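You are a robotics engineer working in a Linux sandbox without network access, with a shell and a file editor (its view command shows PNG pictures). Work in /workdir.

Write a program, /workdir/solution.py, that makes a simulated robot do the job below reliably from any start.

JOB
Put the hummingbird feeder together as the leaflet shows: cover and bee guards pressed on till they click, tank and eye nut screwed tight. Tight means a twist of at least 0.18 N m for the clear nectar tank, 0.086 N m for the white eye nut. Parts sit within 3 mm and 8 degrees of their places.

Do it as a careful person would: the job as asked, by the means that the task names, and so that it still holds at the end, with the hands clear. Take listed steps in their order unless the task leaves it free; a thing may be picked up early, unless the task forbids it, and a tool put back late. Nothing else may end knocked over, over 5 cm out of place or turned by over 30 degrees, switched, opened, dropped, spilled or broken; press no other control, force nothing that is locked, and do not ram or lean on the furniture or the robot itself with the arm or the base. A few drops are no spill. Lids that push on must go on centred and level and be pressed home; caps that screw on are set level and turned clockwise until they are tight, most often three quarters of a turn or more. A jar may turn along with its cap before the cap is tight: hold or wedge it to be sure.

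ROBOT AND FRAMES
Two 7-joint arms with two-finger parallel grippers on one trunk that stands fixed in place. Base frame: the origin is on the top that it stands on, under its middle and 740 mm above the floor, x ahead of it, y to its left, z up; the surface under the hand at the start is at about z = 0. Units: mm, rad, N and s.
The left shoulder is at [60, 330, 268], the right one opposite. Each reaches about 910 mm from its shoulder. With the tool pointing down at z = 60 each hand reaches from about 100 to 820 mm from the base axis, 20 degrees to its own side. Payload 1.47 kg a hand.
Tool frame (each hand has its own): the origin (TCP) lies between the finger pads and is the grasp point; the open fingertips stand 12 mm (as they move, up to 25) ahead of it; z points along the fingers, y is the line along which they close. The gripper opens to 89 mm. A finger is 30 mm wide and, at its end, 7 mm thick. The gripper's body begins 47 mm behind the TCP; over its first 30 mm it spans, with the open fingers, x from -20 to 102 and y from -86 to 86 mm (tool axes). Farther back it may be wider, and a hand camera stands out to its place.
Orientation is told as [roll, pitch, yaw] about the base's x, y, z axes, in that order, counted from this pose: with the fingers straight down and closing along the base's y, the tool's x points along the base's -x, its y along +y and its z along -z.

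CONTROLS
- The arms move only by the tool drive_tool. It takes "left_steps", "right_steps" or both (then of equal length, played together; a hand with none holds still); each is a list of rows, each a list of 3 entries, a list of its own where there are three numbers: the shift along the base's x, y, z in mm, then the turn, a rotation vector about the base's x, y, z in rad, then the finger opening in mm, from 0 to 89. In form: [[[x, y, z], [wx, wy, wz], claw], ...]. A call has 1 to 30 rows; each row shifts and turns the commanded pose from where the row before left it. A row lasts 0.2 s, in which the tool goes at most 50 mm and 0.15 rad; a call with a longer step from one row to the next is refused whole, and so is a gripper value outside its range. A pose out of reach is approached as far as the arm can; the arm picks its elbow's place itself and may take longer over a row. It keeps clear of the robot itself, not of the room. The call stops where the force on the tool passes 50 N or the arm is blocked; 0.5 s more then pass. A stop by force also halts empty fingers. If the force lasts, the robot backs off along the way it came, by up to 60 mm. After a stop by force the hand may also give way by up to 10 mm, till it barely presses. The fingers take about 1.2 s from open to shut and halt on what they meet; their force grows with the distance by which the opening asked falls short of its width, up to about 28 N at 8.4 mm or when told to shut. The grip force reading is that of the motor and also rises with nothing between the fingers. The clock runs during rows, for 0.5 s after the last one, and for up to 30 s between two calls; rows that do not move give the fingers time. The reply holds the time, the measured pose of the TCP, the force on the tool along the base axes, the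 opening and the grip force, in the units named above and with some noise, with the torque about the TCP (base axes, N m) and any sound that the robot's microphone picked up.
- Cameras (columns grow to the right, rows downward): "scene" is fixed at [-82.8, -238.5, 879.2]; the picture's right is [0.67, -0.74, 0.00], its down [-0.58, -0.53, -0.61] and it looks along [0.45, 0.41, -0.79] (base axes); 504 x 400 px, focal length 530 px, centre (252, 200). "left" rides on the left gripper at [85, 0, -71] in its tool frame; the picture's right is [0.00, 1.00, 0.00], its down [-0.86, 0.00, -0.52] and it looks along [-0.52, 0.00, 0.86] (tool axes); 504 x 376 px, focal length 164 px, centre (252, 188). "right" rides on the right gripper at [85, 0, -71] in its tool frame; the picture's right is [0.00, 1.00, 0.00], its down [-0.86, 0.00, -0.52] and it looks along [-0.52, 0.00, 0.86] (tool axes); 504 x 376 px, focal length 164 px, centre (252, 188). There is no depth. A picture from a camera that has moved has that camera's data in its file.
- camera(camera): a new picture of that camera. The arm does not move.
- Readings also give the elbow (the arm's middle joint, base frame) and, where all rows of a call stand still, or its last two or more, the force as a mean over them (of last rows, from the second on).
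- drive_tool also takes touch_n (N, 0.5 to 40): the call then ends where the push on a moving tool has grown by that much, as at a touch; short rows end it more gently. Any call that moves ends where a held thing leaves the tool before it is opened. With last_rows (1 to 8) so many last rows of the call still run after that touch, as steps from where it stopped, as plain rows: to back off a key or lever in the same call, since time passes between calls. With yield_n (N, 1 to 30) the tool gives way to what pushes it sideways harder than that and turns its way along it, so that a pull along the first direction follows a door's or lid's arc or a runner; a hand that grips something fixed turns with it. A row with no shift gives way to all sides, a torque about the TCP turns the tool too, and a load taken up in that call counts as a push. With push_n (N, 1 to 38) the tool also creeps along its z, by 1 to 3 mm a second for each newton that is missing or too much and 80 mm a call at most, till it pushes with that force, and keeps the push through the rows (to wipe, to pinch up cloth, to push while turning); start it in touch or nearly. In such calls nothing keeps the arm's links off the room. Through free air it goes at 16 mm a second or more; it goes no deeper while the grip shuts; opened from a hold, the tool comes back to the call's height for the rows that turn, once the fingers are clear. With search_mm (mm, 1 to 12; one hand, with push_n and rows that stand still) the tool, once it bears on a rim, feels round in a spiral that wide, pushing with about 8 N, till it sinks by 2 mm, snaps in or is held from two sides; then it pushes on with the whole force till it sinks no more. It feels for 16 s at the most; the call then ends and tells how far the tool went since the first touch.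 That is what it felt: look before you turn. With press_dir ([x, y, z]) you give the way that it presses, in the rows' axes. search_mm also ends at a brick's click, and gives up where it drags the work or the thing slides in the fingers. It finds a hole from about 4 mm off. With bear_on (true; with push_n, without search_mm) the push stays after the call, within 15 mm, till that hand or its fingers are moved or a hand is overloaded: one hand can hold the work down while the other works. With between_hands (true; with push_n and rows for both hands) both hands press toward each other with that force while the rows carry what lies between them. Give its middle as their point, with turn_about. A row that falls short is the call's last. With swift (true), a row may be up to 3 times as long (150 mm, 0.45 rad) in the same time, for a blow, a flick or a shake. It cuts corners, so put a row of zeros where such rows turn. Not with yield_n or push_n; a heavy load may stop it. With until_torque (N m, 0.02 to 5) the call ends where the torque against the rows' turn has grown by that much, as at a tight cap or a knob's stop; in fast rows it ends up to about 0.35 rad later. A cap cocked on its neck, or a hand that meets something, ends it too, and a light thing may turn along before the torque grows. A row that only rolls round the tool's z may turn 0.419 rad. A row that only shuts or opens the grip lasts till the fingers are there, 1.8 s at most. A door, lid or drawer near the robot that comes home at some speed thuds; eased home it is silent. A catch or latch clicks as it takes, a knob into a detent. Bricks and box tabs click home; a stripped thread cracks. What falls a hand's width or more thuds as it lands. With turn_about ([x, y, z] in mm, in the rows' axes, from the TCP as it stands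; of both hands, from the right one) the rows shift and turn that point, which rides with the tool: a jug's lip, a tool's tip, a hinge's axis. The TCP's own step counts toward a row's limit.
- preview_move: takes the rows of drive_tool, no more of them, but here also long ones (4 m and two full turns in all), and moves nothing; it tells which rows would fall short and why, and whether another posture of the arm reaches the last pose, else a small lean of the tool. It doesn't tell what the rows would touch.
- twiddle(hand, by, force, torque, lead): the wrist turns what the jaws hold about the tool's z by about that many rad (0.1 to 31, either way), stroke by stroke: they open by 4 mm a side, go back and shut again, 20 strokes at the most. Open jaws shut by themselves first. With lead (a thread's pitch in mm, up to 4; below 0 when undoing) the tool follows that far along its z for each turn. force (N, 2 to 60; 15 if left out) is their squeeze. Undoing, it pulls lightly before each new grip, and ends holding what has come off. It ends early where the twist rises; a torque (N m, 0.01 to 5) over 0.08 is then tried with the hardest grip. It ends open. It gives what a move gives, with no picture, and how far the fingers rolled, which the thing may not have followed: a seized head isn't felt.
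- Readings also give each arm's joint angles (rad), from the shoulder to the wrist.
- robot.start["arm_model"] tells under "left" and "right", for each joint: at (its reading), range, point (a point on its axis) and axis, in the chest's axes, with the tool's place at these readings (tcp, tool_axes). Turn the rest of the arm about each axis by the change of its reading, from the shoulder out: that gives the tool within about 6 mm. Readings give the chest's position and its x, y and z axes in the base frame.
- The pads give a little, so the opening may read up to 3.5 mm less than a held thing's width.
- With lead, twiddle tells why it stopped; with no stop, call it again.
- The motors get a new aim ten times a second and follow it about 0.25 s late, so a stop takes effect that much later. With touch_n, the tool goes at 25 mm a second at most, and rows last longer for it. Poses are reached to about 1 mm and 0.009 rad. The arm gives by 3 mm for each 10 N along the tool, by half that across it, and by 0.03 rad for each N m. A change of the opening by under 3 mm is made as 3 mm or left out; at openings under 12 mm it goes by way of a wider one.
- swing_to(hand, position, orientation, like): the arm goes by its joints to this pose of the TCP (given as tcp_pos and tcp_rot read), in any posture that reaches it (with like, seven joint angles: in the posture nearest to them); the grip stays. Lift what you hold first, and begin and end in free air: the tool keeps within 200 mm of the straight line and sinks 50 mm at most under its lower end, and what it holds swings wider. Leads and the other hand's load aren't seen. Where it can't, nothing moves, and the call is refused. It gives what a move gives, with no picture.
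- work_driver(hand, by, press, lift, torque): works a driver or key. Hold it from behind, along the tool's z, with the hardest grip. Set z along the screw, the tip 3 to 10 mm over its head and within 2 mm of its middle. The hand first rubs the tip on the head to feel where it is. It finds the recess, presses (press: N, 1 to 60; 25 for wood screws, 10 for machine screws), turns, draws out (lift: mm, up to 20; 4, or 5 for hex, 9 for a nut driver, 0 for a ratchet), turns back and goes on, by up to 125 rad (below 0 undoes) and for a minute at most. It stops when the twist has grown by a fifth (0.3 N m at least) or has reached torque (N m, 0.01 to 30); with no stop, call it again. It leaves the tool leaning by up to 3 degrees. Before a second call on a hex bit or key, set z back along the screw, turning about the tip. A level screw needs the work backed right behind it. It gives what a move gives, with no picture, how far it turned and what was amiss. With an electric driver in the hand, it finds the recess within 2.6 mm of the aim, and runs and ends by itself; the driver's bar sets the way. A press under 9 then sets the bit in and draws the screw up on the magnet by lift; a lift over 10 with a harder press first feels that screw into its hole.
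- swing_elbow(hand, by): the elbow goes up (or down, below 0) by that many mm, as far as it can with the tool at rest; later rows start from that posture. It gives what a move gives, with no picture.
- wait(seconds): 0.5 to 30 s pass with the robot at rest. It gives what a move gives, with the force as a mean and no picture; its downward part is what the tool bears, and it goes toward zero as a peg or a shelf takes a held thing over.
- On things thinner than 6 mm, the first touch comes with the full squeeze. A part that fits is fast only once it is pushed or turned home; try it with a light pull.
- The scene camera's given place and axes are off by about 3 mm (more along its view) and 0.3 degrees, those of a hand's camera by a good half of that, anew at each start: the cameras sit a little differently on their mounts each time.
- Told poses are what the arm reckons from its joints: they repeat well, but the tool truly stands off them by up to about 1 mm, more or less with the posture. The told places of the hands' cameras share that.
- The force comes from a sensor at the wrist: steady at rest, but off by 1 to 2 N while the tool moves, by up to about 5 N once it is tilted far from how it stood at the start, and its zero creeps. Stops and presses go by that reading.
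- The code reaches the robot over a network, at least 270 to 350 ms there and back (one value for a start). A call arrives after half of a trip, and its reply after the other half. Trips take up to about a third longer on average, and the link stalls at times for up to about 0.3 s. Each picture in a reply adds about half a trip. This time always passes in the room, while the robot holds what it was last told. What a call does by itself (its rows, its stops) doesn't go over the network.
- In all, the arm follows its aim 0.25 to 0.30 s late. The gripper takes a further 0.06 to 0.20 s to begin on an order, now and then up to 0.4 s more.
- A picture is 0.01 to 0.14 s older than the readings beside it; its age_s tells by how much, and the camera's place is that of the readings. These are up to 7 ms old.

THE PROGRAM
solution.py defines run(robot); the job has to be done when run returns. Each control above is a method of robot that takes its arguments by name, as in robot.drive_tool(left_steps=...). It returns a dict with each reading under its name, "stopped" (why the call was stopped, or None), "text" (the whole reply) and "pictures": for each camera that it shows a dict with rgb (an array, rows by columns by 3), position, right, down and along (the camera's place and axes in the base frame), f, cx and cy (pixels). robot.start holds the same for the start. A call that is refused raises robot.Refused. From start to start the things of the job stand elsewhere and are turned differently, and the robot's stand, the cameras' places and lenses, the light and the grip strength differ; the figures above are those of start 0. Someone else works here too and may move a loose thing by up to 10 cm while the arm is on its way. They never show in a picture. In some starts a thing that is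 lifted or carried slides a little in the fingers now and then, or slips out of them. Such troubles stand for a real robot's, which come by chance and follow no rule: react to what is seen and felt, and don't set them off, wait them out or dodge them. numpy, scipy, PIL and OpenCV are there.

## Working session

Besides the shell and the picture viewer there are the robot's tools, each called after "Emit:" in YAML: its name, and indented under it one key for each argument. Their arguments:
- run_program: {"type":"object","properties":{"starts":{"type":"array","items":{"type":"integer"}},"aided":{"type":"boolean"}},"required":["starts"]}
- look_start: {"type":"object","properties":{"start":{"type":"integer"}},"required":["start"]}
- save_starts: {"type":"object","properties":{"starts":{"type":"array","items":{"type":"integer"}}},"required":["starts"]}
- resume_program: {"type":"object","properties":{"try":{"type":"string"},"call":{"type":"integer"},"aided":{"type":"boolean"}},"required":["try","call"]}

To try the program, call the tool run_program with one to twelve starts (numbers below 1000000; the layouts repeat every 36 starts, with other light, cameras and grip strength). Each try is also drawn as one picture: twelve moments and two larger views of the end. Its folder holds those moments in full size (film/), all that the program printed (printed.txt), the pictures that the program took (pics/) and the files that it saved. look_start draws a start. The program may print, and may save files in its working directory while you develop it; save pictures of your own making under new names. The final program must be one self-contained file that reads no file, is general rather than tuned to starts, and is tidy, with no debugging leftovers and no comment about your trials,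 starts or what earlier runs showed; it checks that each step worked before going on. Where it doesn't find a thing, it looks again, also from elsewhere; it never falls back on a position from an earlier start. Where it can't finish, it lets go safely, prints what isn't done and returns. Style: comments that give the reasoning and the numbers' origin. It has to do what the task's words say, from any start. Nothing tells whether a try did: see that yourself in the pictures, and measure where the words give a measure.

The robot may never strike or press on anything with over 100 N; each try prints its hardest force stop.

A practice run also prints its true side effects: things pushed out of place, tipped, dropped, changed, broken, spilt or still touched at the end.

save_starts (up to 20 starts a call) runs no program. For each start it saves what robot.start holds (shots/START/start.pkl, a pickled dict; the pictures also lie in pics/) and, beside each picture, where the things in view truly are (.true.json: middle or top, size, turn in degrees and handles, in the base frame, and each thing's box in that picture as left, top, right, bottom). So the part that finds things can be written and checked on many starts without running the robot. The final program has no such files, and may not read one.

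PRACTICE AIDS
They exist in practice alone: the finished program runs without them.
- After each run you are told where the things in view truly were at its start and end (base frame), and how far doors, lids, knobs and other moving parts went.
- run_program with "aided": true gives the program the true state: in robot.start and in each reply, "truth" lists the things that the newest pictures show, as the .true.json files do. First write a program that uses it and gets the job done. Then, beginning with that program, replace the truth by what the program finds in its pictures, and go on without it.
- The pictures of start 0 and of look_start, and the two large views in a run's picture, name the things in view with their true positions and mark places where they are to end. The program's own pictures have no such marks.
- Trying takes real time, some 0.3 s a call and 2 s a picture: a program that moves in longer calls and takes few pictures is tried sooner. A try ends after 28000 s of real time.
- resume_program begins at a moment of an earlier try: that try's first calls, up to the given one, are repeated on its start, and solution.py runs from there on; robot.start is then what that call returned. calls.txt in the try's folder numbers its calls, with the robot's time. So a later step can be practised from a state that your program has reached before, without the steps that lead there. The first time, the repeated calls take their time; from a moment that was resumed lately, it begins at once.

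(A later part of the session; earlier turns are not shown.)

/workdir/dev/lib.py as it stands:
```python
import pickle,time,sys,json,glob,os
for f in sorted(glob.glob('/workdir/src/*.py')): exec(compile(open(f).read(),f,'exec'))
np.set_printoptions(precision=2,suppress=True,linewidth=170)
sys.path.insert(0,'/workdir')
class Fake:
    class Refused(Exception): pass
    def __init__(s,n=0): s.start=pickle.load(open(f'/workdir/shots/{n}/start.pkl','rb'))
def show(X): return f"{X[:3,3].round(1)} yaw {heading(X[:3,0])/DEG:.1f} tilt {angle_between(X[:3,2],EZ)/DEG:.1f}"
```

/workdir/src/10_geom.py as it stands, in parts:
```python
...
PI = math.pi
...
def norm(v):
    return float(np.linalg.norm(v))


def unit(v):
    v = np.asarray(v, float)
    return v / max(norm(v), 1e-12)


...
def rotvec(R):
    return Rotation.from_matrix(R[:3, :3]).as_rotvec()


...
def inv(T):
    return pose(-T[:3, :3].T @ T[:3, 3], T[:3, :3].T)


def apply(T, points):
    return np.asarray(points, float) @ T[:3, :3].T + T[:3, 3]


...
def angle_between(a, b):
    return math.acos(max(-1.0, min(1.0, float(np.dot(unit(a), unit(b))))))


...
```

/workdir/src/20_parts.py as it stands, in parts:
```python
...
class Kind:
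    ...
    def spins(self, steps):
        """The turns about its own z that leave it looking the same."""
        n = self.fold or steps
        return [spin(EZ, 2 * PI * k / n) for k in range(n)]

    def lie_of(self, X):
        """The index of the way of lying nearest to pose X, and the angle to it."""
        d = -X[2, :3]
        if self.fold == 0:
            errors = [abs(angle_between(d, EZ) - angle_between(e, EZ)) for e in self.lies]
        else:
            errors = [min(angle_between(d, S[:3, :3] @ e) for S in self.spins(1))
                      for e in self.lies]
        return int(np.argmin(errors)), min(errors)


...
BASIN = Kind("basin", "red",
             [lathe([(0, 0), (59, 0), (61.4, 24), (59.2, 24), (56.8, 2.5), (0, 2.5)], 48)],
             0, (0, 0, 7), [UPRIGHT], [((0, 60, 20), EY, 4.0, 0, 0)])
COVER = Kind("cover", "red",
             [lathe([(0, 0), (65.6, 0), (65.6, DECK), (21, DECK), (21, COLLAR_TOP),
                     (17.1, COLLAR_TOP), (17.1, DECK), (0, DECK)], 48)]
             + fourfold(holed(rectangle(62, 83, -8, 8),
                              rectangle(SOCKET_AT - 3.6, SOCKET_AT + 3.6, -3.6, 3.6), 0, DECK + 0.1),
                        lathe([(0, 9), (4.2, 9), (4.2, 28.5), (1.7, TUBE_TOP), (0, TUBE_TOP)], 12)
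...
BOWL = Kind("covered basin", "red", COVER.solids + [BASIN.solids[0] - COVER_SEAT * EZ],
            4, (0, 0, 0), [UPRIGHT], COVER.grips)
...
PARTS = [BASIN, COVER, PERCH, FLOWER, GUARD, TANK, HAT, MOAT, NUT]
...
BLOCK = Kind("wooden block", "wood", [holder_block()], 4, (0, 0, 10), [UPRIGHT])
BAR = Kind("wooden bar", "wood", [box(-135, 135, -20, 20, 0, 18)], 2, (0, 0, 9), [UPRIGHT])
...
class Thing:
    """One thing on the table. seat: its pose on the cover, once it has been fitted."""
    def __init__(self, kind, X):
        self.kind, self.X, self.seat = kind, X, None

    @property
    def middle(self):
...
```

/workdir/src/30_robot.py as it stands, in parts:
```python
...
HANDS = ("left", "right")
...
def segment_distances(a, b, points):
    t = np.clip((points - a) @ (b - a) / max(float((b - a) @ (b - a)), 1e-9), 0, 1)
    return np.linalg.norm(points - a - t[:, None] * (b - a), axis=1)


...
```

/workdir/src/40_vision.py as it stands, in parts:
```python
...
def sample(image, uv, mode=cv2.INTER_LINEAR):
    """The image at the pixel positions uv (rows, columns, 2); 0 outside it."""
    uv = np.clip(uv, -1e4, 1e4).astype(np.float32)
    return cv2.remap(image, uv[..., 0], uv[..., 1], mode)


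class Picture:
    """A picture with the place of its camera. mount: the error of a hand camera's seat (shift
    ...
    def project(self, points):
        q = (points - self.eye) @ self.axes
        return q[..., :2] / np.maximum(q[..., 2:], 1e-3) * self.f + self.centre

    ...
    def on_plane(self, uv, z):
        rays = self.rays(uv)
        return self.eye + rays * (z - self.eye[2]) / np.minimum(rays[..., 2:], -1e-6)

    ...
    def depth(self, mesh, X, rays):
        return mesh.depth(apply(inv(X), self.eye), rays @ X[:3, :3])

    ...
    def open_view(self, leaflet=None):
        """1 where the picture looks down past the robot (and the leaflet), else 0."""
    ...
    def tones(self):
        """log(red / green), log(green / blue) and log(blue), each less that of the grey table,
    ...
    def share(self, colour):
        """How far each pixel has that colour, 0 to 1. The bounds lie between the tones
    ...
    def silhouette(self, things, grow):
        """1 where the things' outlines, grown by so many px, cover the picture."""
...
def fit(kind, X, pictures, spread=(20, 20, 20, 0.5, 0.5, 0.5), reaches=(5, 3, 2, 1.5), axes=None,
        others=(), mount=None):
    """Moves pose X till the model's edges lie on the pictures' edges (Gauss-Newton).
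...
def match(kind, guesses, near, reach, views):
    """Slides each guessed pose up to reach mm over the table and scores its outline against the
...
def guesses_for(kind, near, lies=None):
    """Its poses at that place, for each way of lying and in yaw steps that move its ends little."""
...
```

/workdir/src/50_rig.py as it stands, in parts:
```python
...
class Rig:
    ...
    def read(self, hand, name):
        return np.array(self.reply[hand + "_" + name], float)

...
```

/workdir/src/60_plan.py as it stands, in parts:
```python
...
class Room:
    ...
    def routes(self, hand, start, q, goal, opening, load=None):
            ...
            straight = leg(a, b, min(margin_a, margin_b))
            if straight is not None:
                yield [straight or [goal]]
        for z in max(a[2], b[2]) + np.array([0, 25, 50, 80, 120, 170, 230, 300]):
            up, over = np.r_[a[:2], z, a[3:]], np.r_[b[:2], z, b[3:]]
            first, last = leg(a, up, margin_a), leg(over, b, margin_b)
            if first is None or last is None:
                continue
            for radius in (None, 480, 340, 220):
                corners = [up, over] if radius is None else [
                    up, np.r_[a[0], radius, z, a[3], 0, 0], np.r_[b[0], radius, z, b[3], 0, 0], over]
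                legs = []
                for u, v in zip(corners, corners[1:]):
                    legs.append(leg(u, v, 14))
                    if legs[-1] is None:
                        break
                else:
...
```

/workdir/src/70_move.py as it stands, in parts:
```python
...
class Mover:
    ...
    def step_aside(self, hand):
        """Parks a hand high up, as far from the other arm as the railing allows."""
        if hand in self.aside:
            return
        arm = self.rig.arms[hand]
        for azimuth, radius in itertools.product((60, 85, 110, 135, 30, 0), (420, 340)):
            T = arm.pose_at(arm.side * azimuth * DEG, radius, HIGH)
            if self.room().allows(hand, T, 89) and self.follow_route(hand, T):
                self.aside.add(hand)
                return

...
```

```bash
cd /workdir && python3 - <<'E'
import re
p='src/60_plan.py'; s=open(p).read()
s=s.replace("for radius in (None, 480, 340, 220):","for radius in (None, 480, 340, 170):")
open(p,'w').write(s)
p='src/70_move.py'; s=open(p).read()
s=s.replace("for azimuth, radius in itertools.product((60, 85, 110, 135, 30, 0), (420, 340)):","for radius, azimuth in itertools.product((400, 330, 170), (60, 85, 110, 135, 30)):")
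open(p,'w').write(s)
E
cat > src/45_scene.py <<'E'


# ======================================================================================
# What lies where
# ======================================================================================

ON_TABLE = (5, 5, 0.8, 0.01, 0.01, 0.3)     # how far a lying thing may be off its guessed pose
BELIEVED = 0.5      # the rating from which a thing is taken to be there
SPHERE = [unit(d) for d in itertools.product((-1, 0, 1), repeat=3) if any(d)]


class Scene:
    """The things on the table, kept up to date from the pictures."""

    def __init__(self):
        self.things, self.leaflet = [], None

    def loose(self, kind):
        return [t for t in self.things if t.kind is kind and t.seat is None]

    def missing(self):
        have = [t.kind for t in self.things]
        have += [BASIN, COVER] * have.count(BOWL)
        return [kind for kind in PARTS if have.count(kind) < kind.count]

    def views(self, points, pictures, others):
        """The pictures, nearest first, in which most of the points are in plain sight."""
        out, middle = [], points.mean(0)
        for picture in sorted(pictures, key=lambda p: norm(p.eye - middle)):
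            if out and (len(out) == 4 or norm(picture.eye - middle) > 1.6 * norm(out[0].eye - middle)):
                break
            seen = sample(picture.open_view(self.leaflet), picture.project(points)[None])[0] > 0.5
            for t in others:
                if segment_distances(picture.eye, middle, t.middle[None])[0] < t.kind.radius + 20:
                    seen &= picture.depth(t.kind.mesh, t.X, points - picture.eye) > 0.98
            if seen.mean() > 0.6:
                out.append(picture)
        return out

    def masks(self, kind, near, pictures, others):
        """For each picture, the pixels that neither show a hand nor another thing of that colour."""
        alike = [t for t in others if t.kind.colour == kind.colour
                 and norm(t.middle - near) < t.kind.radius + kind.radius + 150]
        return [(p, p.open_view(self.leaflet) * (1 - p.silhouette(alike, 0))) for p in pictures]

    def rate(self, kind, X, pictures, others, spread=ON_TABLE, reaches=(3, 2, 1.5)):
        """Fits a pose and rates it, 0 to 1, by its colour's overlap and the edges that were found."""
        X, found = fit(kind, X, pictures, spread, reaches, others=others)
        thing = Thing(kind, X)
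        overlap = match(kind, [X], thing.middle, 0, self.masks(kind, thing.middle, pictures, others))[0][0]
        thing.rating = (overlap + found) / 2
        thing.range = min(norm(p.eye - thing.middle) for p in pictures)
        thing.marks = (round(overlap, 2), round(found, 2), len(pictures))
        return thing

    def best_of(self, kind, guesses, near, reach, pictures, others, spread=ON_TABLE):
        """Fits the few best of the guesses that differ from each other; gives the best rated."""
        ranked = match(kind, guesses, near, reach, self.masks(kind, near, pictures, others))
        tried = []
        for score, X in ranked:
            if len(tried) == 4 or score < max(0.25, 0.75 * ranked[0][0]):
                break
            if all(kind.turn_between(X, Y) > 0.4 for Y in tried):
                tried.append(X)
        return max((self.rate(kind, X, pictures, others, spread) for X in tried),
                   key=lambda t: t.rating, default=None)

    def identify(self, kind, near, pictures, others):
        """The thing of that kind that explains the pictures best near a point, or None."""
        guesses = guesses_for(kind, near)
        near = apply(guesses[-1], kind.middle)
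        views = self.views(near + 0.3 * kind.radius * PROBES, pictures, others)
        if not views:
            return None
        return self.best_of(kind, guesses, near, 8 + 0.6 * kind.radius, views, others)

    def seeds(self, colour, picture, known):
        """The pixels at the middles of the patches of a colour that lie on the table and that no
        known thing accounts for."""
        free = picture.open_view(self.leaflet) * (1 - picture.silhouette(
            [t for t in known if t.kind.colour in (colour, "wood")and (t.kind.colour == colour)], 2))
        mask = (picture.share(colour) * free > 0.4).astype(np.uint8)
        count, labels, stats, middles = cv2.connectedComponentsWithStats(
            cv2.morphologyEx(mask, cv2.MORPH_CLOSE, np.ones((3, 3), np.uint8)))
        sizes = [k.radius for k in PARTS + WOOD if k.colour == colour]
        table = np.maximum(picture.share("table"), picture.silhouette(known, 1))
        for k in range(1, count):
            near = picture.on_plane(middles[k], 10)
            size = math.sqrt(stats[k, 4] / PI) * ((near - picture.eye) @ picture.axes[:, 2]) / picture.f
            if stats[k, 4] < 4 or norm(near[:2]) > 1000 or not 0.2 * min(sizes) < size < 1.6 * max(sizes):
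                continue
            patch = (labels == k).astype(np.uint8)
            ring = (cv2.dilate(patch, np.ones((11, 11), np.uint8))
                    - cv2.dilate(patch, np.ones((5, 5), np.uint8))) * picture.open_view(self.leaflet)
            if (ring * table).sum() > 0.5 * ring.sum():
                yield near, size

    def search(self, pictures):
        for colour in ("wood", "red", "white", "green", "yellow"):
            kinds = [k for k in PARTS + WOOD if k.colour == colour]
            seeds = sorted(((norm(p.eye - near), near, size) for p in pictures
                            for near, size in self.seeds(colour, p, self.things)), key=lambda s: s[0])
            tried, new = [], []
            for _, near, size in seeds:
                if any(norm(near - p) < 0.5 * size + 4 for p in tried) or any(t.distance(near) < 4 + 0.3 * size for t in new):
                    continue
                tried.append(near)
                found = [self.identify(k, near, pictures, self.things) for k in kinds
                         if 0.2 * k.radius < size < 2.0 * k.radius + 3]
                found = sorted((t for t in found if t is not None), key=lambda t: -t.rating)
                self.log.append((colour, near, size, found))
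                if found and found[0].rating > BELIEVED:
                    new.append(found[0])
                    self.things.append(found[0])


PROBES = np.array([(1, 0, 0), (-1, 0, 0), (0, 1, 0), (0, -1, 0), (0, 0, 0.5)])
WOOD = [BAR, BLOCK]
E
python3 - <<'E'
p='/workdir/src/20_parts.py'; s=open(p).read()
s=s.replace('''    def lie_of(self, X):''','''    def turn_between(self, X, Y):
        """The angle by which two of its poses differ to the eye."""
        if self.fold == 0:
            return angle_between(X[:3, 2], Y[:3, 2])
        return min(norm(rotvec(inv(X) @ Y @ S)) for S in self.spins(1))

    def lie_of(self, X):''')
s=s.replace('''        self.kind, self.X, self.seat = kind, X, None
''','''        self.kind, self.X, self.seat = kind, X, None
        self.rating, self.range = 0.0, np.inf
''')
s+='''
    def distance(self, point):
        return float(np.linalg.norm(self.kind.cloud - apply(inv(self.X), point), axis=1).min())
'''
open(p,'w').write(s)
E
cat > dev/d1.py <<'E'
exec(open('dev/lib.py').read())
def load(n):
    d=pickle.load(open(sorted(glob.glob(f'runs/01[78]_start{n}/survey.pkl'))[-1],'rb'))
    m={h:np.zeros(6) for h in HANDS}
    return d,[Picture(v['shot'],v['shapes'],v['tool'],89,m[v['hand']]) for v in d['views']]
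if __name__=='__main__':
  for n in map(int,sys.argv[1:]):
    d,pics=load(n); S=Scene(); S.log=[]; S.leaflet=d['leaflet']; t=time.time(); S.search(pics); print('==',n,round(time.time()-t,1),'s; missing',[k.name for k in S.missing()])
    for c,near,size,found in S.log:
        tr=min(d['truth'],key=lambda t:norm(np.array(t['centre'][:2])-near[:2])); e=norm(np.array(tr['centre'][:2])-(found[0].middle if found else near)[:2])
        print(c,near[:2].round(),round(size),[(t.kind.name.split()[-1],t.marks,t.kind.lie_of(t.X)[0]) for t in found],f"| {tr['name'].split()[-1]} {e:.1f} t{tr['tilt']}" if e<30 else '')
E
python3 dev/d1.py 0 6
```

```text
== 0 27.1 s; missing []
wood [355. 621.] 25 [('block', (0.24, 0.53, 4), 0)] | tank 1.6 t0
wood [419. -27.] 12 [] | guard 4.0 t0
wood [ 457. -158.] 13 [] | guard 1.9 t0
wood [335. 656.] 22 [('block', (0.24, 0.55, 4), 0)] | tank 2.4 t0
wood [315. -53.] 11 [('block', (0.26, 0.19, 4), 0)] 
wood [500. -27.] 12 [] | guard 3.3 t0
wood [243.   7.] 66 [('bar', (0.57, 0.74, 4), 0), ('block', (0.42, 0.26, 4), 0)] 
wood [ 322. -892.] 54 [('block', (0.84, 0.5, 3), 0), ('bar', (0.55, 0.41, 3), 0)] 
wood [ 577. -514.] 38 [('block', (0.66, 0.34, 3), 0), ('bar', (0.61, 0.36, 3), 0)] 
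wood [-27. 934.] 138 [('bar', (0.75, 0.55, 2), 0)] 
wood [ -74. -117.] 14 [] 
wood [-74. 114.] 13 [('block', (0.27, 0.29, 4), 0)] 
wood [-109.  246.] 49 [('bar', (0.5, 0.71, 3), 0), ('block', (0.65, 0.47, 3), 0)] 
wood [-208.  668.] 93 [('bar', (0.43, 0.45, 2), 0), ('block', (0.38, 0.23, 2), 0)] 
wood [-138. -228.] 37 [('bar', (0.26, 0.17, 3), 0)] 
wood [ -70. -239.] 19 [] 
wood [-166. -206.] 32 [] 
wood [ 174. -463.] 28 [('bar', (0.35, 0.39, 3), 0), ('block', (0.38, 0.22, 4), 0)] 
wood [224. 968.] 66 [('bar', (0.63, 0.46, 3), 0), ('block', (0.53, 0.23, 3), 0)] 
wood [-116.  592.] 27 [('block', (0.35, 0.41, 2), 0)] 
wood [ 151. -454.] 29 [('bar', (0.33, 0.37, 3), 0), ('block', (0.26, 0.26, 3), 0)] 
red [460. 264.] 68 [('basin', (0.92, 0.61, 4), 0), ('hat', (0.89, 0.57, 4), 0), ('cover', (0.81, 0.38, 4), 0)] | basin 1.9 t0
red [366. 515.] 54 [('hat', (0.91, 0.71, 4), 0), ('basin', (0.79, 0.32, 4), 0), ('cover', (0.7, 0.2, 4), 0)] | hat 1.2 t0
red [183. 528.] 75 [('cover', (0.93, 0.75, 2), 0), ('basin', (0.89, 0.5, 3), 0), ('hat', (0.86, 0.38, 3), 0)] | cover 1.7 t0
red [ 178. -889.] 37 [('hat', (0.39, 0.27, 2), 0), ('cover', (0.29, 0.35, 2), 0), ('basin', (0.32, 0.22, 2), 0)] 
red [161. 459.] 15 [] 
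white [427. -96.] 17 [('flower', (0.71, 0.67, 4), 0), ('nut', (0.63, 0.49, 4), 0)] | flower 4.2 t0
white [367. 647.] 45 [('tank', (0.75, 0.54, 4), 0), ('nut', (0.59, 0.45, 4), 1)] | tank 1.2 t0
white [ 362. -101.] 17 [('flower', (0.73, 0.7, 4), 0), ('nut', (0.64, 0.5, 4), 0)] | flower 4.4 t0
white [473.  59.] 17 [('flower', (0.72, 0.63, 4), 0), ('nut', (0.61, 0.5, 4), 0)] | flower 3.8 t0
white [ 426. -307.] 12 [] 
white [248. -73.] 47 [('nut', (0.64, 0.69, 4), 2), ('tank', (0.39, 0.36, 4), 1)] 
white [249.   6.] 44 [('nut', (0.59, 0.52, 4), 2), ('tank', (0.37, 0.31, 4), 1)] 
white [558. -32.] 18 [('flower', (0.68, 0.61, 4), 1), ('nut', (0.62, 0.44, 4), 0)] | flower 2.5 t0
white [645.  13.] 7 [('nut', (0.52, 0.48, 2), 1), ('flower', (0.47, 0.45, 3), 1)] 
white [715.  30.] 38 [('nut', (0.55, 0.36, 1), 2), ('tank', (0.43, 0.47, 1), 1), ('flower', (0.5, 0.38, 1), 0)] 
white [211. 347.] 22 [('nut', (0.7, 0.76, 4), 1), ('flower', (0.58, 0.53, 4), 0)] 
white [734.  18.] 23 [('nut', (0.62, 0.42, 3), 2), ('flower', (0.57, 0.35, 3), 0)] 
white [ 231. -154.] 6 [('nut', (0.65, 0.61, 4), 2)] 
white [381. 364.] 4 [] 
white [323. 725.] 66 [] 
white [688. 412.] 39 [('nut', (0.71, 0.37, 1), 1), ('flower', (0.6, 0.4, 1), 0)] 
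white [240.  48.] 37 [('nut', (0.62, 0.61, 4), 2), ('tank', (0.3, 0.38, 4), 1)] 
white [-48. 313.] 9 [('nut', (0.42, 0.79, 1), 2), ('flower', (0.45, 0.66, 1), 0)] 
white [ -47. -311.] 10 [('nut', (0.46, 0.82, 1), 2)] 
white [440. 568.] 4 [] 
white [ 53. 477.] 11 [] 
white [489. 618.] 7 [] 
white [  2. 559.] 16 [] 
white [498. 665.] 5 [] 
white [179. 650.] 11 [] 
white [ 22. 955.] 9 [] 
white [117. 504.] 6 [] 
green [356.  51.] 16 [('perch', (0.61, 0.73, 4), 0), ('moat', (0.41, 0.29, 4), 2)] | perch 3.3 t21
green [356. 196.] 17 [('perch', (0.55, 0.64, 4), 1), ('moat', (0.34, 0.34, 4), 2)] | perch 2.4 t21
green [499. 515.] 24 [('moat', (0.77, 0.64, 3), 0), ('perch', (0.55, 0.46, 3), 5)] | moat 0.4 t0
green [206. 243.] 16 [('perch', (0.59, 0.79, 4), 0), ('moat', (0.32, 0.24, 4), 2)] | perch 1.7 t21
green [ 52. 174.] 19 [('perch', (0.54, 0.77, 4), 0), ('moat', (0.37, 0.33, 4), 2)] | perch 4.7 t21
green [799.  -1.] 31 [('moat', (0.78, 0.37, 1), 2), ('perch', (0.6, 0.26, 2), 5)] 
green [816. -61.] 45 [('moat', (0.75, 0.16, 2), 2), ('perch', (0.52, 0.14, 2), 3)] 
green [194. 261.] 5 [] | perch 21.2 t21
green [209. 224.] 9 [] | perch 19.2 t21
green [-413.  407.] 6 [] 
green [-452.  429.] 5 [] 
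green [-491.  450.] 6 [] 
green [-533.  474.] 5 [] 
green [-71. 650.] 6 [] 
yellow [419. -27.] 10 [('guard', (0.57, 0.73, 4), 1)] | guard 2.4 t0
yellow [ 457. -158.] 11 [('guard', (0.63, 0.74, 4), 0)] | guard 2.3 t0
yellow [315. -53.] 8 [('guard', (0.58, 0.71, 4), 1)] | guard 4.1 t0
yellow [500. -27.] 10 [('guard', (0.7, 0.77, 4), 1)] | guard 1.1 t0
yellow [485. 509.] 3 [] | moat 12.7 t0
yellow [134. 986.] 6 [] 
yellow [101. 982.] 16 [] 
yellow [-109.  190.] 4 [] 
yellow [-147.  253.] 4 [] 
yellow [287. 955.] 8 [] 
yellow [221. 956.] 18 [('guard', (0.36, 0.0, 3), 1)] 
== 6 32.1 s; missing []
wood [450. 239.] 34 [('block', (0.73, 0.64, 4), 0), ('bar', (0.31, 0.26, 4), 0)] 
wood [ 380. -258.] 13 [] | guard 2.7 t0
wood [ 246. -481.] 53 [('bar', (0.71, 0.9, 4), 0), ('block', (0.5, 0.23, 4), 0)] 
wood [ 584. -520.] 13 [] | guard 0.5 t0
wood [ 309. -264.] 13 [] | guard 3.5 t0
wood [254. 910.] 23 [('block', (0.71, 0.36, 2), 0)] 
wood [ 220. -176.] 12 [] | guard 3.5 t0
wood [567. 580.] 98 [('bar', (0.71, 0.57, 3), 0), ('block', (0.66, 0.34, 3), 0)] 
wood [810.   1.] 24 [('block', (0.25, 0.52, 1), 0)] 
wood [ -74. -475.] 29 [('bar', (0.19, 0.45, 1), 0)] 
wood [-70. 108.] 16 [('block', (0.43, 0.31, 4), 0)] 
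wood [ -71. -121.] 14 [] 
wood [-70. 376.] 18 [] 
wood [-137. -234.] 37 [('bar', (0.27, 0.26, 3), 0)] 
wood [ 342. -860.] 60 [('bar', (0.63, 0.54, 3), 0), ('block', (0.5, 0.28, 3), 0)] 
wood [ -70. -235.] 17 [] 
wood [-161. -199.] 32 [('bar', (0.25, 0.33, 2), 0)] 
wood [-129. -344.] 64 [('bar', (0.73, 0.62, 1), 0), ('block', (0.85, 0.47, 1), 0)] 
wood [-163.  277.] 83 [('bar', (0.68, 0.59, 2), 0), ('block', (0.82, 0.33, 3), 0)] 
wood [-22. 562.] 28 [('block', (0.53, 0.44, 2), 0), ('bar', (0.5, 0.42, 2), 0)] 
wood [ 35. 558.] 27 [('block', (0.42, 0.27, 3), 0)] 
wood [174. 551.] 24 [('block', (0.57, 0.3, 3), 0)] 
wood [-295.  162.] 28 [('bar', (0.38, 0.31, 2), 0), ('block', (0.4, 0.15, 2), 0)] 
wood [ 61. 545.] 10 [('block', (0.3, 0.28, 2), 0)] 
wood [774. 566.] 13 [('block', (0.43, 0.15, 2), 0)] 
red [309.  67.] 75 [('cover', (0.92, 0.81, 4), 0), ('basin', (0.9, 0.46, 4), 0), ('hat', (0.85, 0.4, 4), 0)] | cover 0.8 t0
red [ 346. -157.] 69 [('basin', (0.94, 0.83, 4), 0), ('hat', (0.92, 0.53, 4), 0), ('cover', (0.82, 0.49, 4), 0)] | basin 1.8 t0
red [523.  92.] 68 [('hat', (0.93, 0.9, 4), 0), ('basin', (0.84, 0.47, 4), 0), ('cover', (0.73, 0.3, 4), 0)] | hat 1.8 t0
white [458. 237.] 26 [('nut', (0.6, 0.61, 4), 2), ('tank', (0.3, 0.42, 3), 1)] 
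white [432. 218.] 32 [('nut', (0.59, 0.48, 2), 0), ('flower', (0.53, 0.5, 2), 1), ('tank', (0.25, 0.33, 4), 1)] 
white [ 347. -488.] 15 [('flower', (0.76, 0.91, 4), 0), ('nut', (0.56, 0.43, 4), 0)] | flower 2.3 t0
white [ 253. -484.] 39 [('nut', (0.55, 0.57, 4), 2), ('tank', (0.31, 0.33, 4), 1)] 
white [192. -80.] 16 [('flower', (0.72, 0.75, 4), 0), ('nut', (0.53, 0.53, 4), 0)] | flower 0.4 t4
white [ 420. -497.] 16 [('flower', (0.76, 0.91, 4), 0), ('nut', (0.51, 0.58, 4), 1)] | flower 0.7 t0
white [ 229. -537.] 7 [('nut', (0.41, 0.64, 3), 1)] 
white [304. 392.] 46 [('tank', (0.85, 0.72, 3), 1), ('nut', (0.65, 0.51, 4), 1)] 
white [ 261. -297.] 5 [] 
white [ 258. -443.] 35 [('nut', (0.55, 0.69, 4), 2), ('tank', (0.26, 0.36, 4), 1)] 
white [ 261. -358.] 14 [('nut', (0.41, 0.62, 4), 2)] 
white [702. -35.] 46 [('tank', (0.81, 0.53, 1), 1), ('nut', (0.71, 0.33, 1), 0)] 
white [ 87. 217.] 19 [('nut', (0.64, 0.8, 4), 1), ('flower', (0.64, 0.64, 4), 0)] 
white [ 225. -526.] 11 [('nut', (0.26, 0.38, 3), 2)] 
white [ 230. -307.] 4 [] 
white [ 138. -390.] 17 [('flower', (0.69, 0.89, 3), 0), ('nut', (0.62, 0.6, 3), 2)] | flower 4.3 t0
white [ 231. -296.] 9 [] 
white [ 689. -425.] 28 [('nut', (0.53, 0.63, 1), 2), ('flower', (0.51, 0.57, 1), 0)] 
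white [ 228. -319.] 7 [('nut', (0.28, 0.44, 3), 2)] 
white [-41. 318.] 7 [] 
white [ -47. -311.] 7 [] 
white [-45. 327.] 5 [('nut', (0.22, 0.65, 1), 2)] 
white [173. 529.] 5 [] 
white [465. 680.] 34 [('nut', (0.62, 0.53, 4), 1), ('tank', (0.71, 0.4, 4), 1), ('flower', (0.57, 0.52, 4), 1)] 
white [ 224. -313.] 4 [] 
white [172. 658.] 19 [('nut', (0.62, 0.61, 2), 1), ('tank', (0.68, 0.44, 2), 1), ('flower', (0.62, 0.43, 3), 1)] 
white [ 54. 533.] 4 [] 
white [ 746. -222.] 30 [('nut', (0.46, 0.92, 1), 1), ('flower', (0.43, 0.94, 1), 1)] 
white [ 20. 537.] 13 [] 
white [-52. 639.] 11 [('nut', (0.62, 0.64, 2), 2), ('flower', (0.56, 0.65, 2), 1)] 
green [ 480. -268.] 16 [('perch', (0.66, 0.9, 4), 0), ('moat', (0.37, 0.36, 4), 2)] | perch 0.8 t21
green [ 516. -380.] 16 [('perch', (0.68, 0.83, 3), 0), ('moat', (0.4, 0.35, 3), 2)] | perch 0.8 t21
green [365. 210.] 27 [('moat', (0.68, 0.8, 4), 0), ('perch', (0.52, 0.55, 4), 2)] | moat 1.4 t0
green [ 372. -314.] 18 [('perch', (0.63, 0.89, 4), 0), ('moat', (0.35, 0.32, 4), 2)] | perch 1.5 t21
green [208. -96.] 17 [('perch', (0.62, 0.79, 4), 0), ('moat', (0.4, 0.38, 4), 2)] | perch 1.5 t20
green [797.  11.] 31 [('moat', (0.56, 0.29, 2), 2), ('perch', (0.44, 0.25, 3), 3)] 
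green [787.  98.] 14 [('moat', (0.7, 0.29, 2), 2), ('perch', (0.5, 0.21, 2), 0)] 
green [ 372. -285.] 9 [] | guard 25.4 t0
green [-80. 537.] 14 [] 
green [-166.  302.] 6 [('moat', (0.52, 0.46, 2), 2)] 
green [763. 552.] 22 [('moat', (0.74, 0.48, 1), 2), ('perch', (0.54, 0.4, 2), 1)] 
green [-222.  257.] 34 [('moat', (0.54, 0.19, 3), 2), ('perch', (0.41, 0.23, 3), 0)] 
yellow [448. 222.] 6 [] 
yellow [478. 611.] 3 [] 
yellow [424. 603.] 5 [] 
yellow [379. 579.] 3 [('guard', (0.37, 0.54, 1), 1)] 
yellow [ 380. -258.] 11 [('guard', (0.68, 0.88, 3), 1)] | guard 0.3 t0
yellow [ 248. -457.] 2 [] 
yellow [ 584. -520.] 11 [('guard', (0.72, 0.88, 3), 1)] | guard 2.1 t0
yellow [ 309. -264.] 12 [('guard', (0.62, 0.92, 4), 1)] | guard 0.7 t0
yellow [252. 911.] 15 [('guard', (0.28, 0.0, 3), 1)] 
yellow [564. 605.] 5 [] 
yellow [ 220. -176.] 10 [('guard', (0.64, 0.75, 4), 1)] | guard 0.6 t0
yellow [608. 562.] 3 [] 
yellow [504. 555.] 3 [] 
yellow [ 388. -856.] 3 [] 
yellow [572. 583.] 3 [] 
yellow [ 388. -882.] 5 [] 
yellow [ 246. -324.] 3 [] 
yellow [427. 235.] 3 [] 
yellow [444. 233.] 7 [('guard', (0.33, 0.11, 2), 1)] 
yellow [292. 908.] 12 [('guard', (0.3, 0.78, 3), 1)] 
yellow [280. 954.] 15 [('guard', (0.37, 0.0, 1), 1)] 
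yellow [ 243. -536.] 2 [] 
yellow [ 500. -853.] 14 [] 
yellow [449. 208.] 5 [] 
yellow [ 516. -853.] 6 [] 
yellow [-102.  232.] 12 [] 
yellow [ 458. -851.] 7 [] 
yellow [ 403. -870.] 4 [] 
yellow [ 301. -860.] 18 [('guard', (0.37, 0.0, 2), 1)] 
yellow [ 311. -862.] 8 [('guard', (0.37, 0.0, 2), 1)] 
yellow [299. 947.] 12 [] 
yellow [ 85. 560.] 8 [] 
yellow [607. 550.] 13 [] 
yellow [247. 947.] 7 [] 
yellow [661. 548.] 12 [] 
yellow [171. 552.] 15 [] 
```

```bash
cd /workdir && cat > dev/d2.py <<'E'
__name__='x'
exec(open('dev/d1.py').read())
tiles=[]
for n in (0,6,10,14,18,27):
    d,pics=load(n); L=d['leaflet']
    y,x=np.meshgrid(np.arange(950,-950,-3.),np.arange(350,-850,-3.)); P=apply(L,np.stack([x,y,0*x+8],-1))
    acc=0; W=1e-12; T=0
    for p in pics:
        uv=p.project(P); w=sample(p.open_view(L),uv)*(300/np.linalg.norm(P-p.eye,axis=-1))**4
        acc=acc+sample(p.rgb,uv)*w[...,None]; W=W+w; T=T+sample(p.share('table'),uv)*w
    im=(acc/W[...,None]).astype(np.uint8); t=(np.repeat((T/W)[...,None],3,2)*255).astype(np.uint8)
    tiles.append((im,t))
cv2.imwrite('v/a.png',np.concatenate([np.concatenate([tiles[i+j][k] for j in range(3)],1) for i in (0,3) for k in (0,1)],0)[...,::-1])
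E
python3 dev/d2.py
```

```text
(no output)
```

View /workdir/v/a.png

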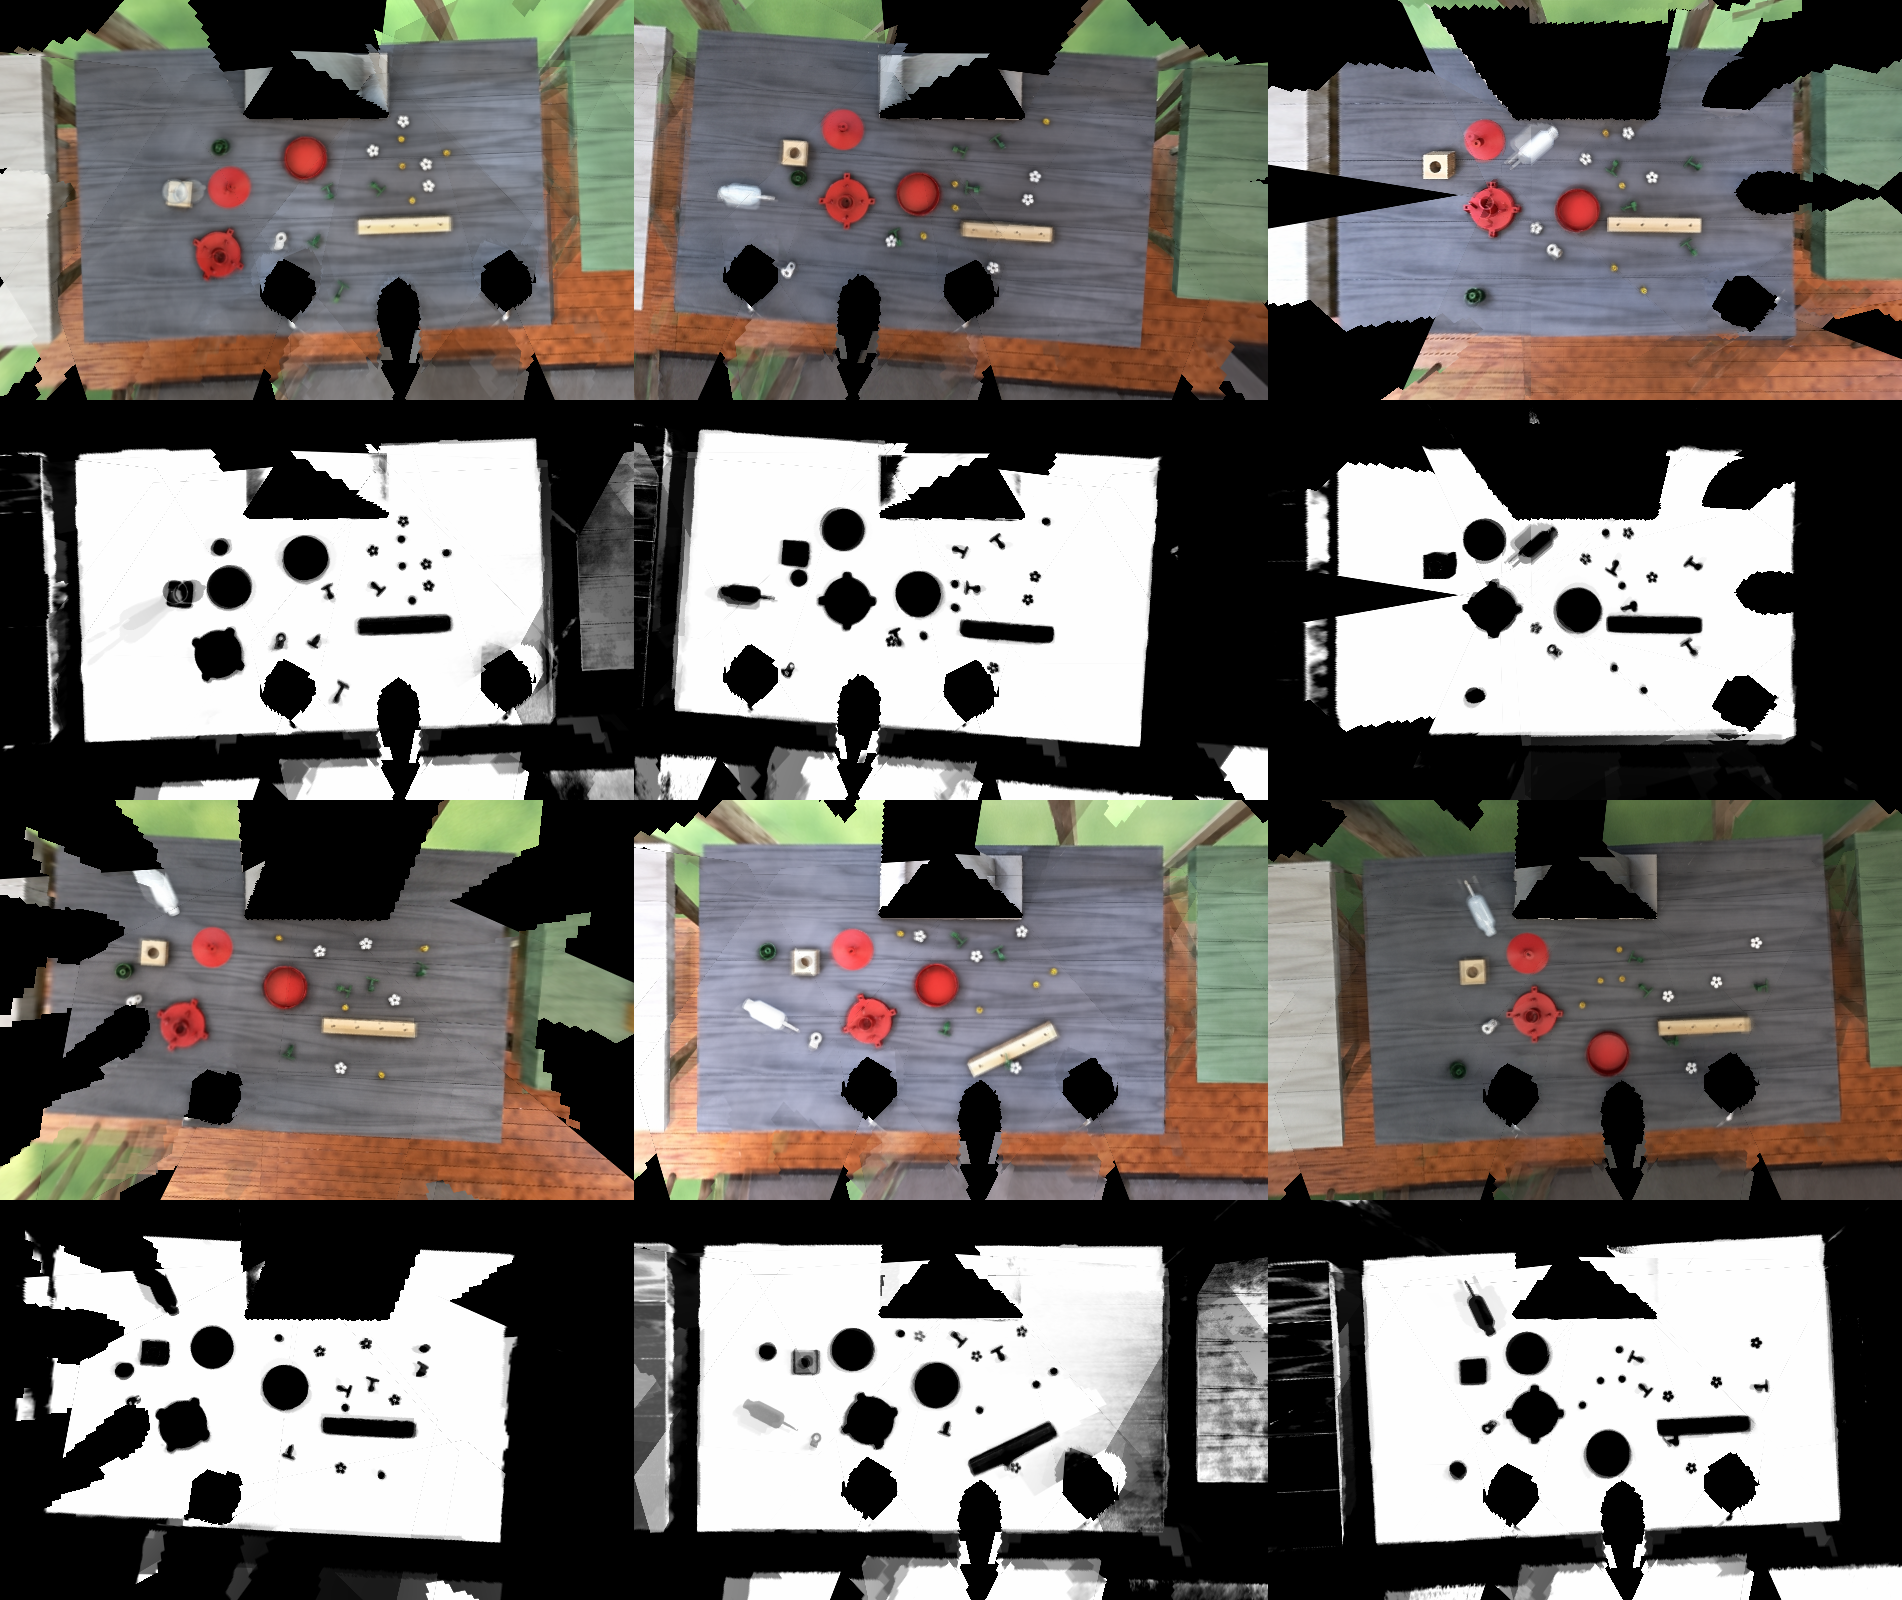

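```bash
cd /workdir && cat > dev/d3.py <<'E'
__name__='x'
exec(open('dev/d1.py').read())
import collections
for n in (0,2,6,7,10,12,14,17,18,20,27):
  d,pics=load(n)
  for h in HANDS:
    P=[p for p,v in zip(pics,d['views']) if v['hand']==h]; out=collections.defaultdict(list); tb=[]
    for p in P:
        a,b,l=p.tones(); ov=p.open_view(d['leaflet']); t=(p.share('table')*ov)>.5; tb.append([np.median(p.rgb[t][:,k]) for k in range(3)]+[np.percentile(l[t],5),np.percentile(l[t],95)])
        for tr in d['truth']:
            nm=tr['name'].split()[-1]
            if nm not in('flower','guard','perch'): continue
            c=np.array(tr['centre'],float)
            if norm(c-p.eye)>520: continue
            u,v=p.project(c).round().astype(int)
            if not(8<u<495 and 8<v<367) or ov[v,u]<1: continue
            sl=np.s_[v-6:v+7,u-6:u+7]; key={'flower':l,'guard':b,'perch':-a}[nm][sl].ravel(); k=np.argsort(-key)[:10]
            out[nm].append([x[sl].ravel()[k].mean() for x in (a,b,l)])
        # wood: bright warm pixels on the table
        uv=np.stack(np.meshgrid(np.arange(504),np.arange(376)),-1); W=apply(inv(d['leaflet']),p.on_plane(uv,15)); m=(W[...,0]<-60)&(W[...,0]>-480)&(W[...,1]<0)&(W[...,1]>-400)&(ov>0)&(l>.1)&(a+b>.15)&(a<.5)&(b<.5)
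        m=cv2.erode(m.astype(np.uint8),np.ones((5,5)))>0
        if m.sum()>100: out['wood'].append([np.median(x[m]) for x in(a,b,l)])
    print(n,h[0],np.median(tb,0).round(2),*[f"{k[:2]} {np.median(v,0).round(2)}" for k,v in sorted(out.items())])
E
python3 dev/d3.py | sed 's/  */ /g'
```

```text
0 l [100.5 100.5 106.5 -0.29 0.16] fl [-0.01 0.04 0.87] gu [ 0.21 1.08 -0.69] pe [-0.44 0.44 -0.58] wo [0.11 0.26 0.45]
0 r [118. 123. 133. -0.38 0.2 ] fl [0.03 0.05 0.65] gu [ 0.23 1.03 -0.84] pe [-0.56 0.42 -0.6 ] wo [0.04 0.25 0.39]
2 l [89.5 91. 97. -0.31 0.16] fl [-0.01 0.03 0.91] gu [ 0.22 0.87 -0.77] pe [-0.68 0.55 -0.89] wo [0.12 0.27 0.44]
2 r [100. 96.5 93.5 -0.44 0.21] fl [-0.01 0.01 0.87] gu [ 0.22 1.09 -0.8 ] pe [-0.54 0.46 -0.51] wo [0.11 0.26 0.47]
6 l [ 96.5 98. 106.5 -0.28 0.16] fl [0.01 0.06 0.9 ] gu [ 0.2 1.09 -0.78] pe [-0.53 0.43 -0.45] wo [0.18 0.32 0.26]
6 r [ 98. 97.5 104. -0.31 0.16] fl [-0.01 0.05 0.81] gu [ 0.18 1. -0.88] pe [-0.48 0.39 -0.53] wo [0.11 0.24 0.4 ]
7 l [91. 89. 93.5 -0.29 0.15] fl [-0.02 0.04 0.94] gu [ 0.24 1.05 -0.86] pe [-0.43 0.39 -0.66] wo [0.14 0.3 0.38]
7 r [95. 94. 98.5 -0.31 0.18] fl [-0.01 0.04 0.9 ] gu [ 0.22 0.99 -0.72] pe [-0.53 0.4 -0.64] wo [0.12 0.27 0.42]
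10 l [123. 120.5 136.5 -0.38 0.2 ] fl [0.01 0.1 0.64] gu [ 0.21 0.96 -0.78] pe [-0.52 0.42 -0.53] wo [0.11 0.25 0.35]
10 r [112.5 112.5 123. -0.83 0.18] fl [-0. 0.09 0.69] gu [ 0.15 0.94 -0.83] pe [-0.49 0.51 -0.61] wo [0.1 0.26 0.39]
12 l [95.5 93.5 93. -0.5 0.14] pe [-0.66 0.53 -1.06] wo [0.1 0.25 0.47]
12 r [116. 102.5 93.5 -0.33 0.18] fl [-0.09 -0.04 0.87] gu [ 0.21 0.97 -0.94] pe [-0.6 0.47 -0.73] wo [0.08 0.27 0.37]
14 l [109.5 108. 111.5 -0.43 0.15] fl [-0.01 0.03 0.74] gu [ 0.19 0.95 -0.67]
14 r [109. 107. 107.5 -0.34 0.18] fl [-0.02 -0. 0.84] gu [ 0.19 1.23 -0.88] pe [-0.53 0.47 -0.71] wo [0.1 0.23 0.45]
17 l [88. 87.5 98. -0.31 0.14] fl [0. 0.09 0.88] pe [-0.58 0.5 -0.62] wo [0.16 0.31 0.33]
17 r [ 94.5 100. 114.5 -0.34 0.21] fl [-0.01 0.1 0.7 ] gu [ 0.23 1.08 -0.83] pe [-0.58 0.45 -0.92] wo [0.09 0.24 0.39]
18 l [141.5 141. 160. -0.34 0.27] fl [-0.01 0.1 0.51] gu [ 0.17 1.19 -0.86] pe [-0.52 0.43 -0.61] wo [0.01 0.25 0.32]
18 r [128. 128.5 137.5 -0.43 0.2 ] fl [0. 0.1 0.56] gu [ 0.14 0.87 -0.71] pe [-0.53 0.44 -0.62] wo [0.06 0.2 0.39]
20 l [120.5 110.5 112.5 -0.28 0.16] fl [-0.09 0. 0.83] gu [ 0.2 1.09 -1.07] pe [-0.67 0.51 -0.57] wo [0.07 0.25 0.39]
20 r [113.5 104. 102.5 -0.37 0.21] fl [-0.07 0.01 0.88] gu [ 0.19 1. -0.81] pe [-0.64 0.49 -0.63] wo [0.07 0.23 0.44]
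27 l [87. 87.5 88.5 -0.29 0.14] fl [-0. 0. 0.97] gu [ 0.22 1. -0.69] pe [-0.65 0.47 -0.69] wo [0.14 0.28 0.44]
27 r [89. 85.5 86. -0.31 0.16] fl [-0.02 0.01 1.01] gu [ 0.23 0.94 -0.65] pe [-0.64 0.45 -1. ] wo [0.14 0.28 0.41]
```

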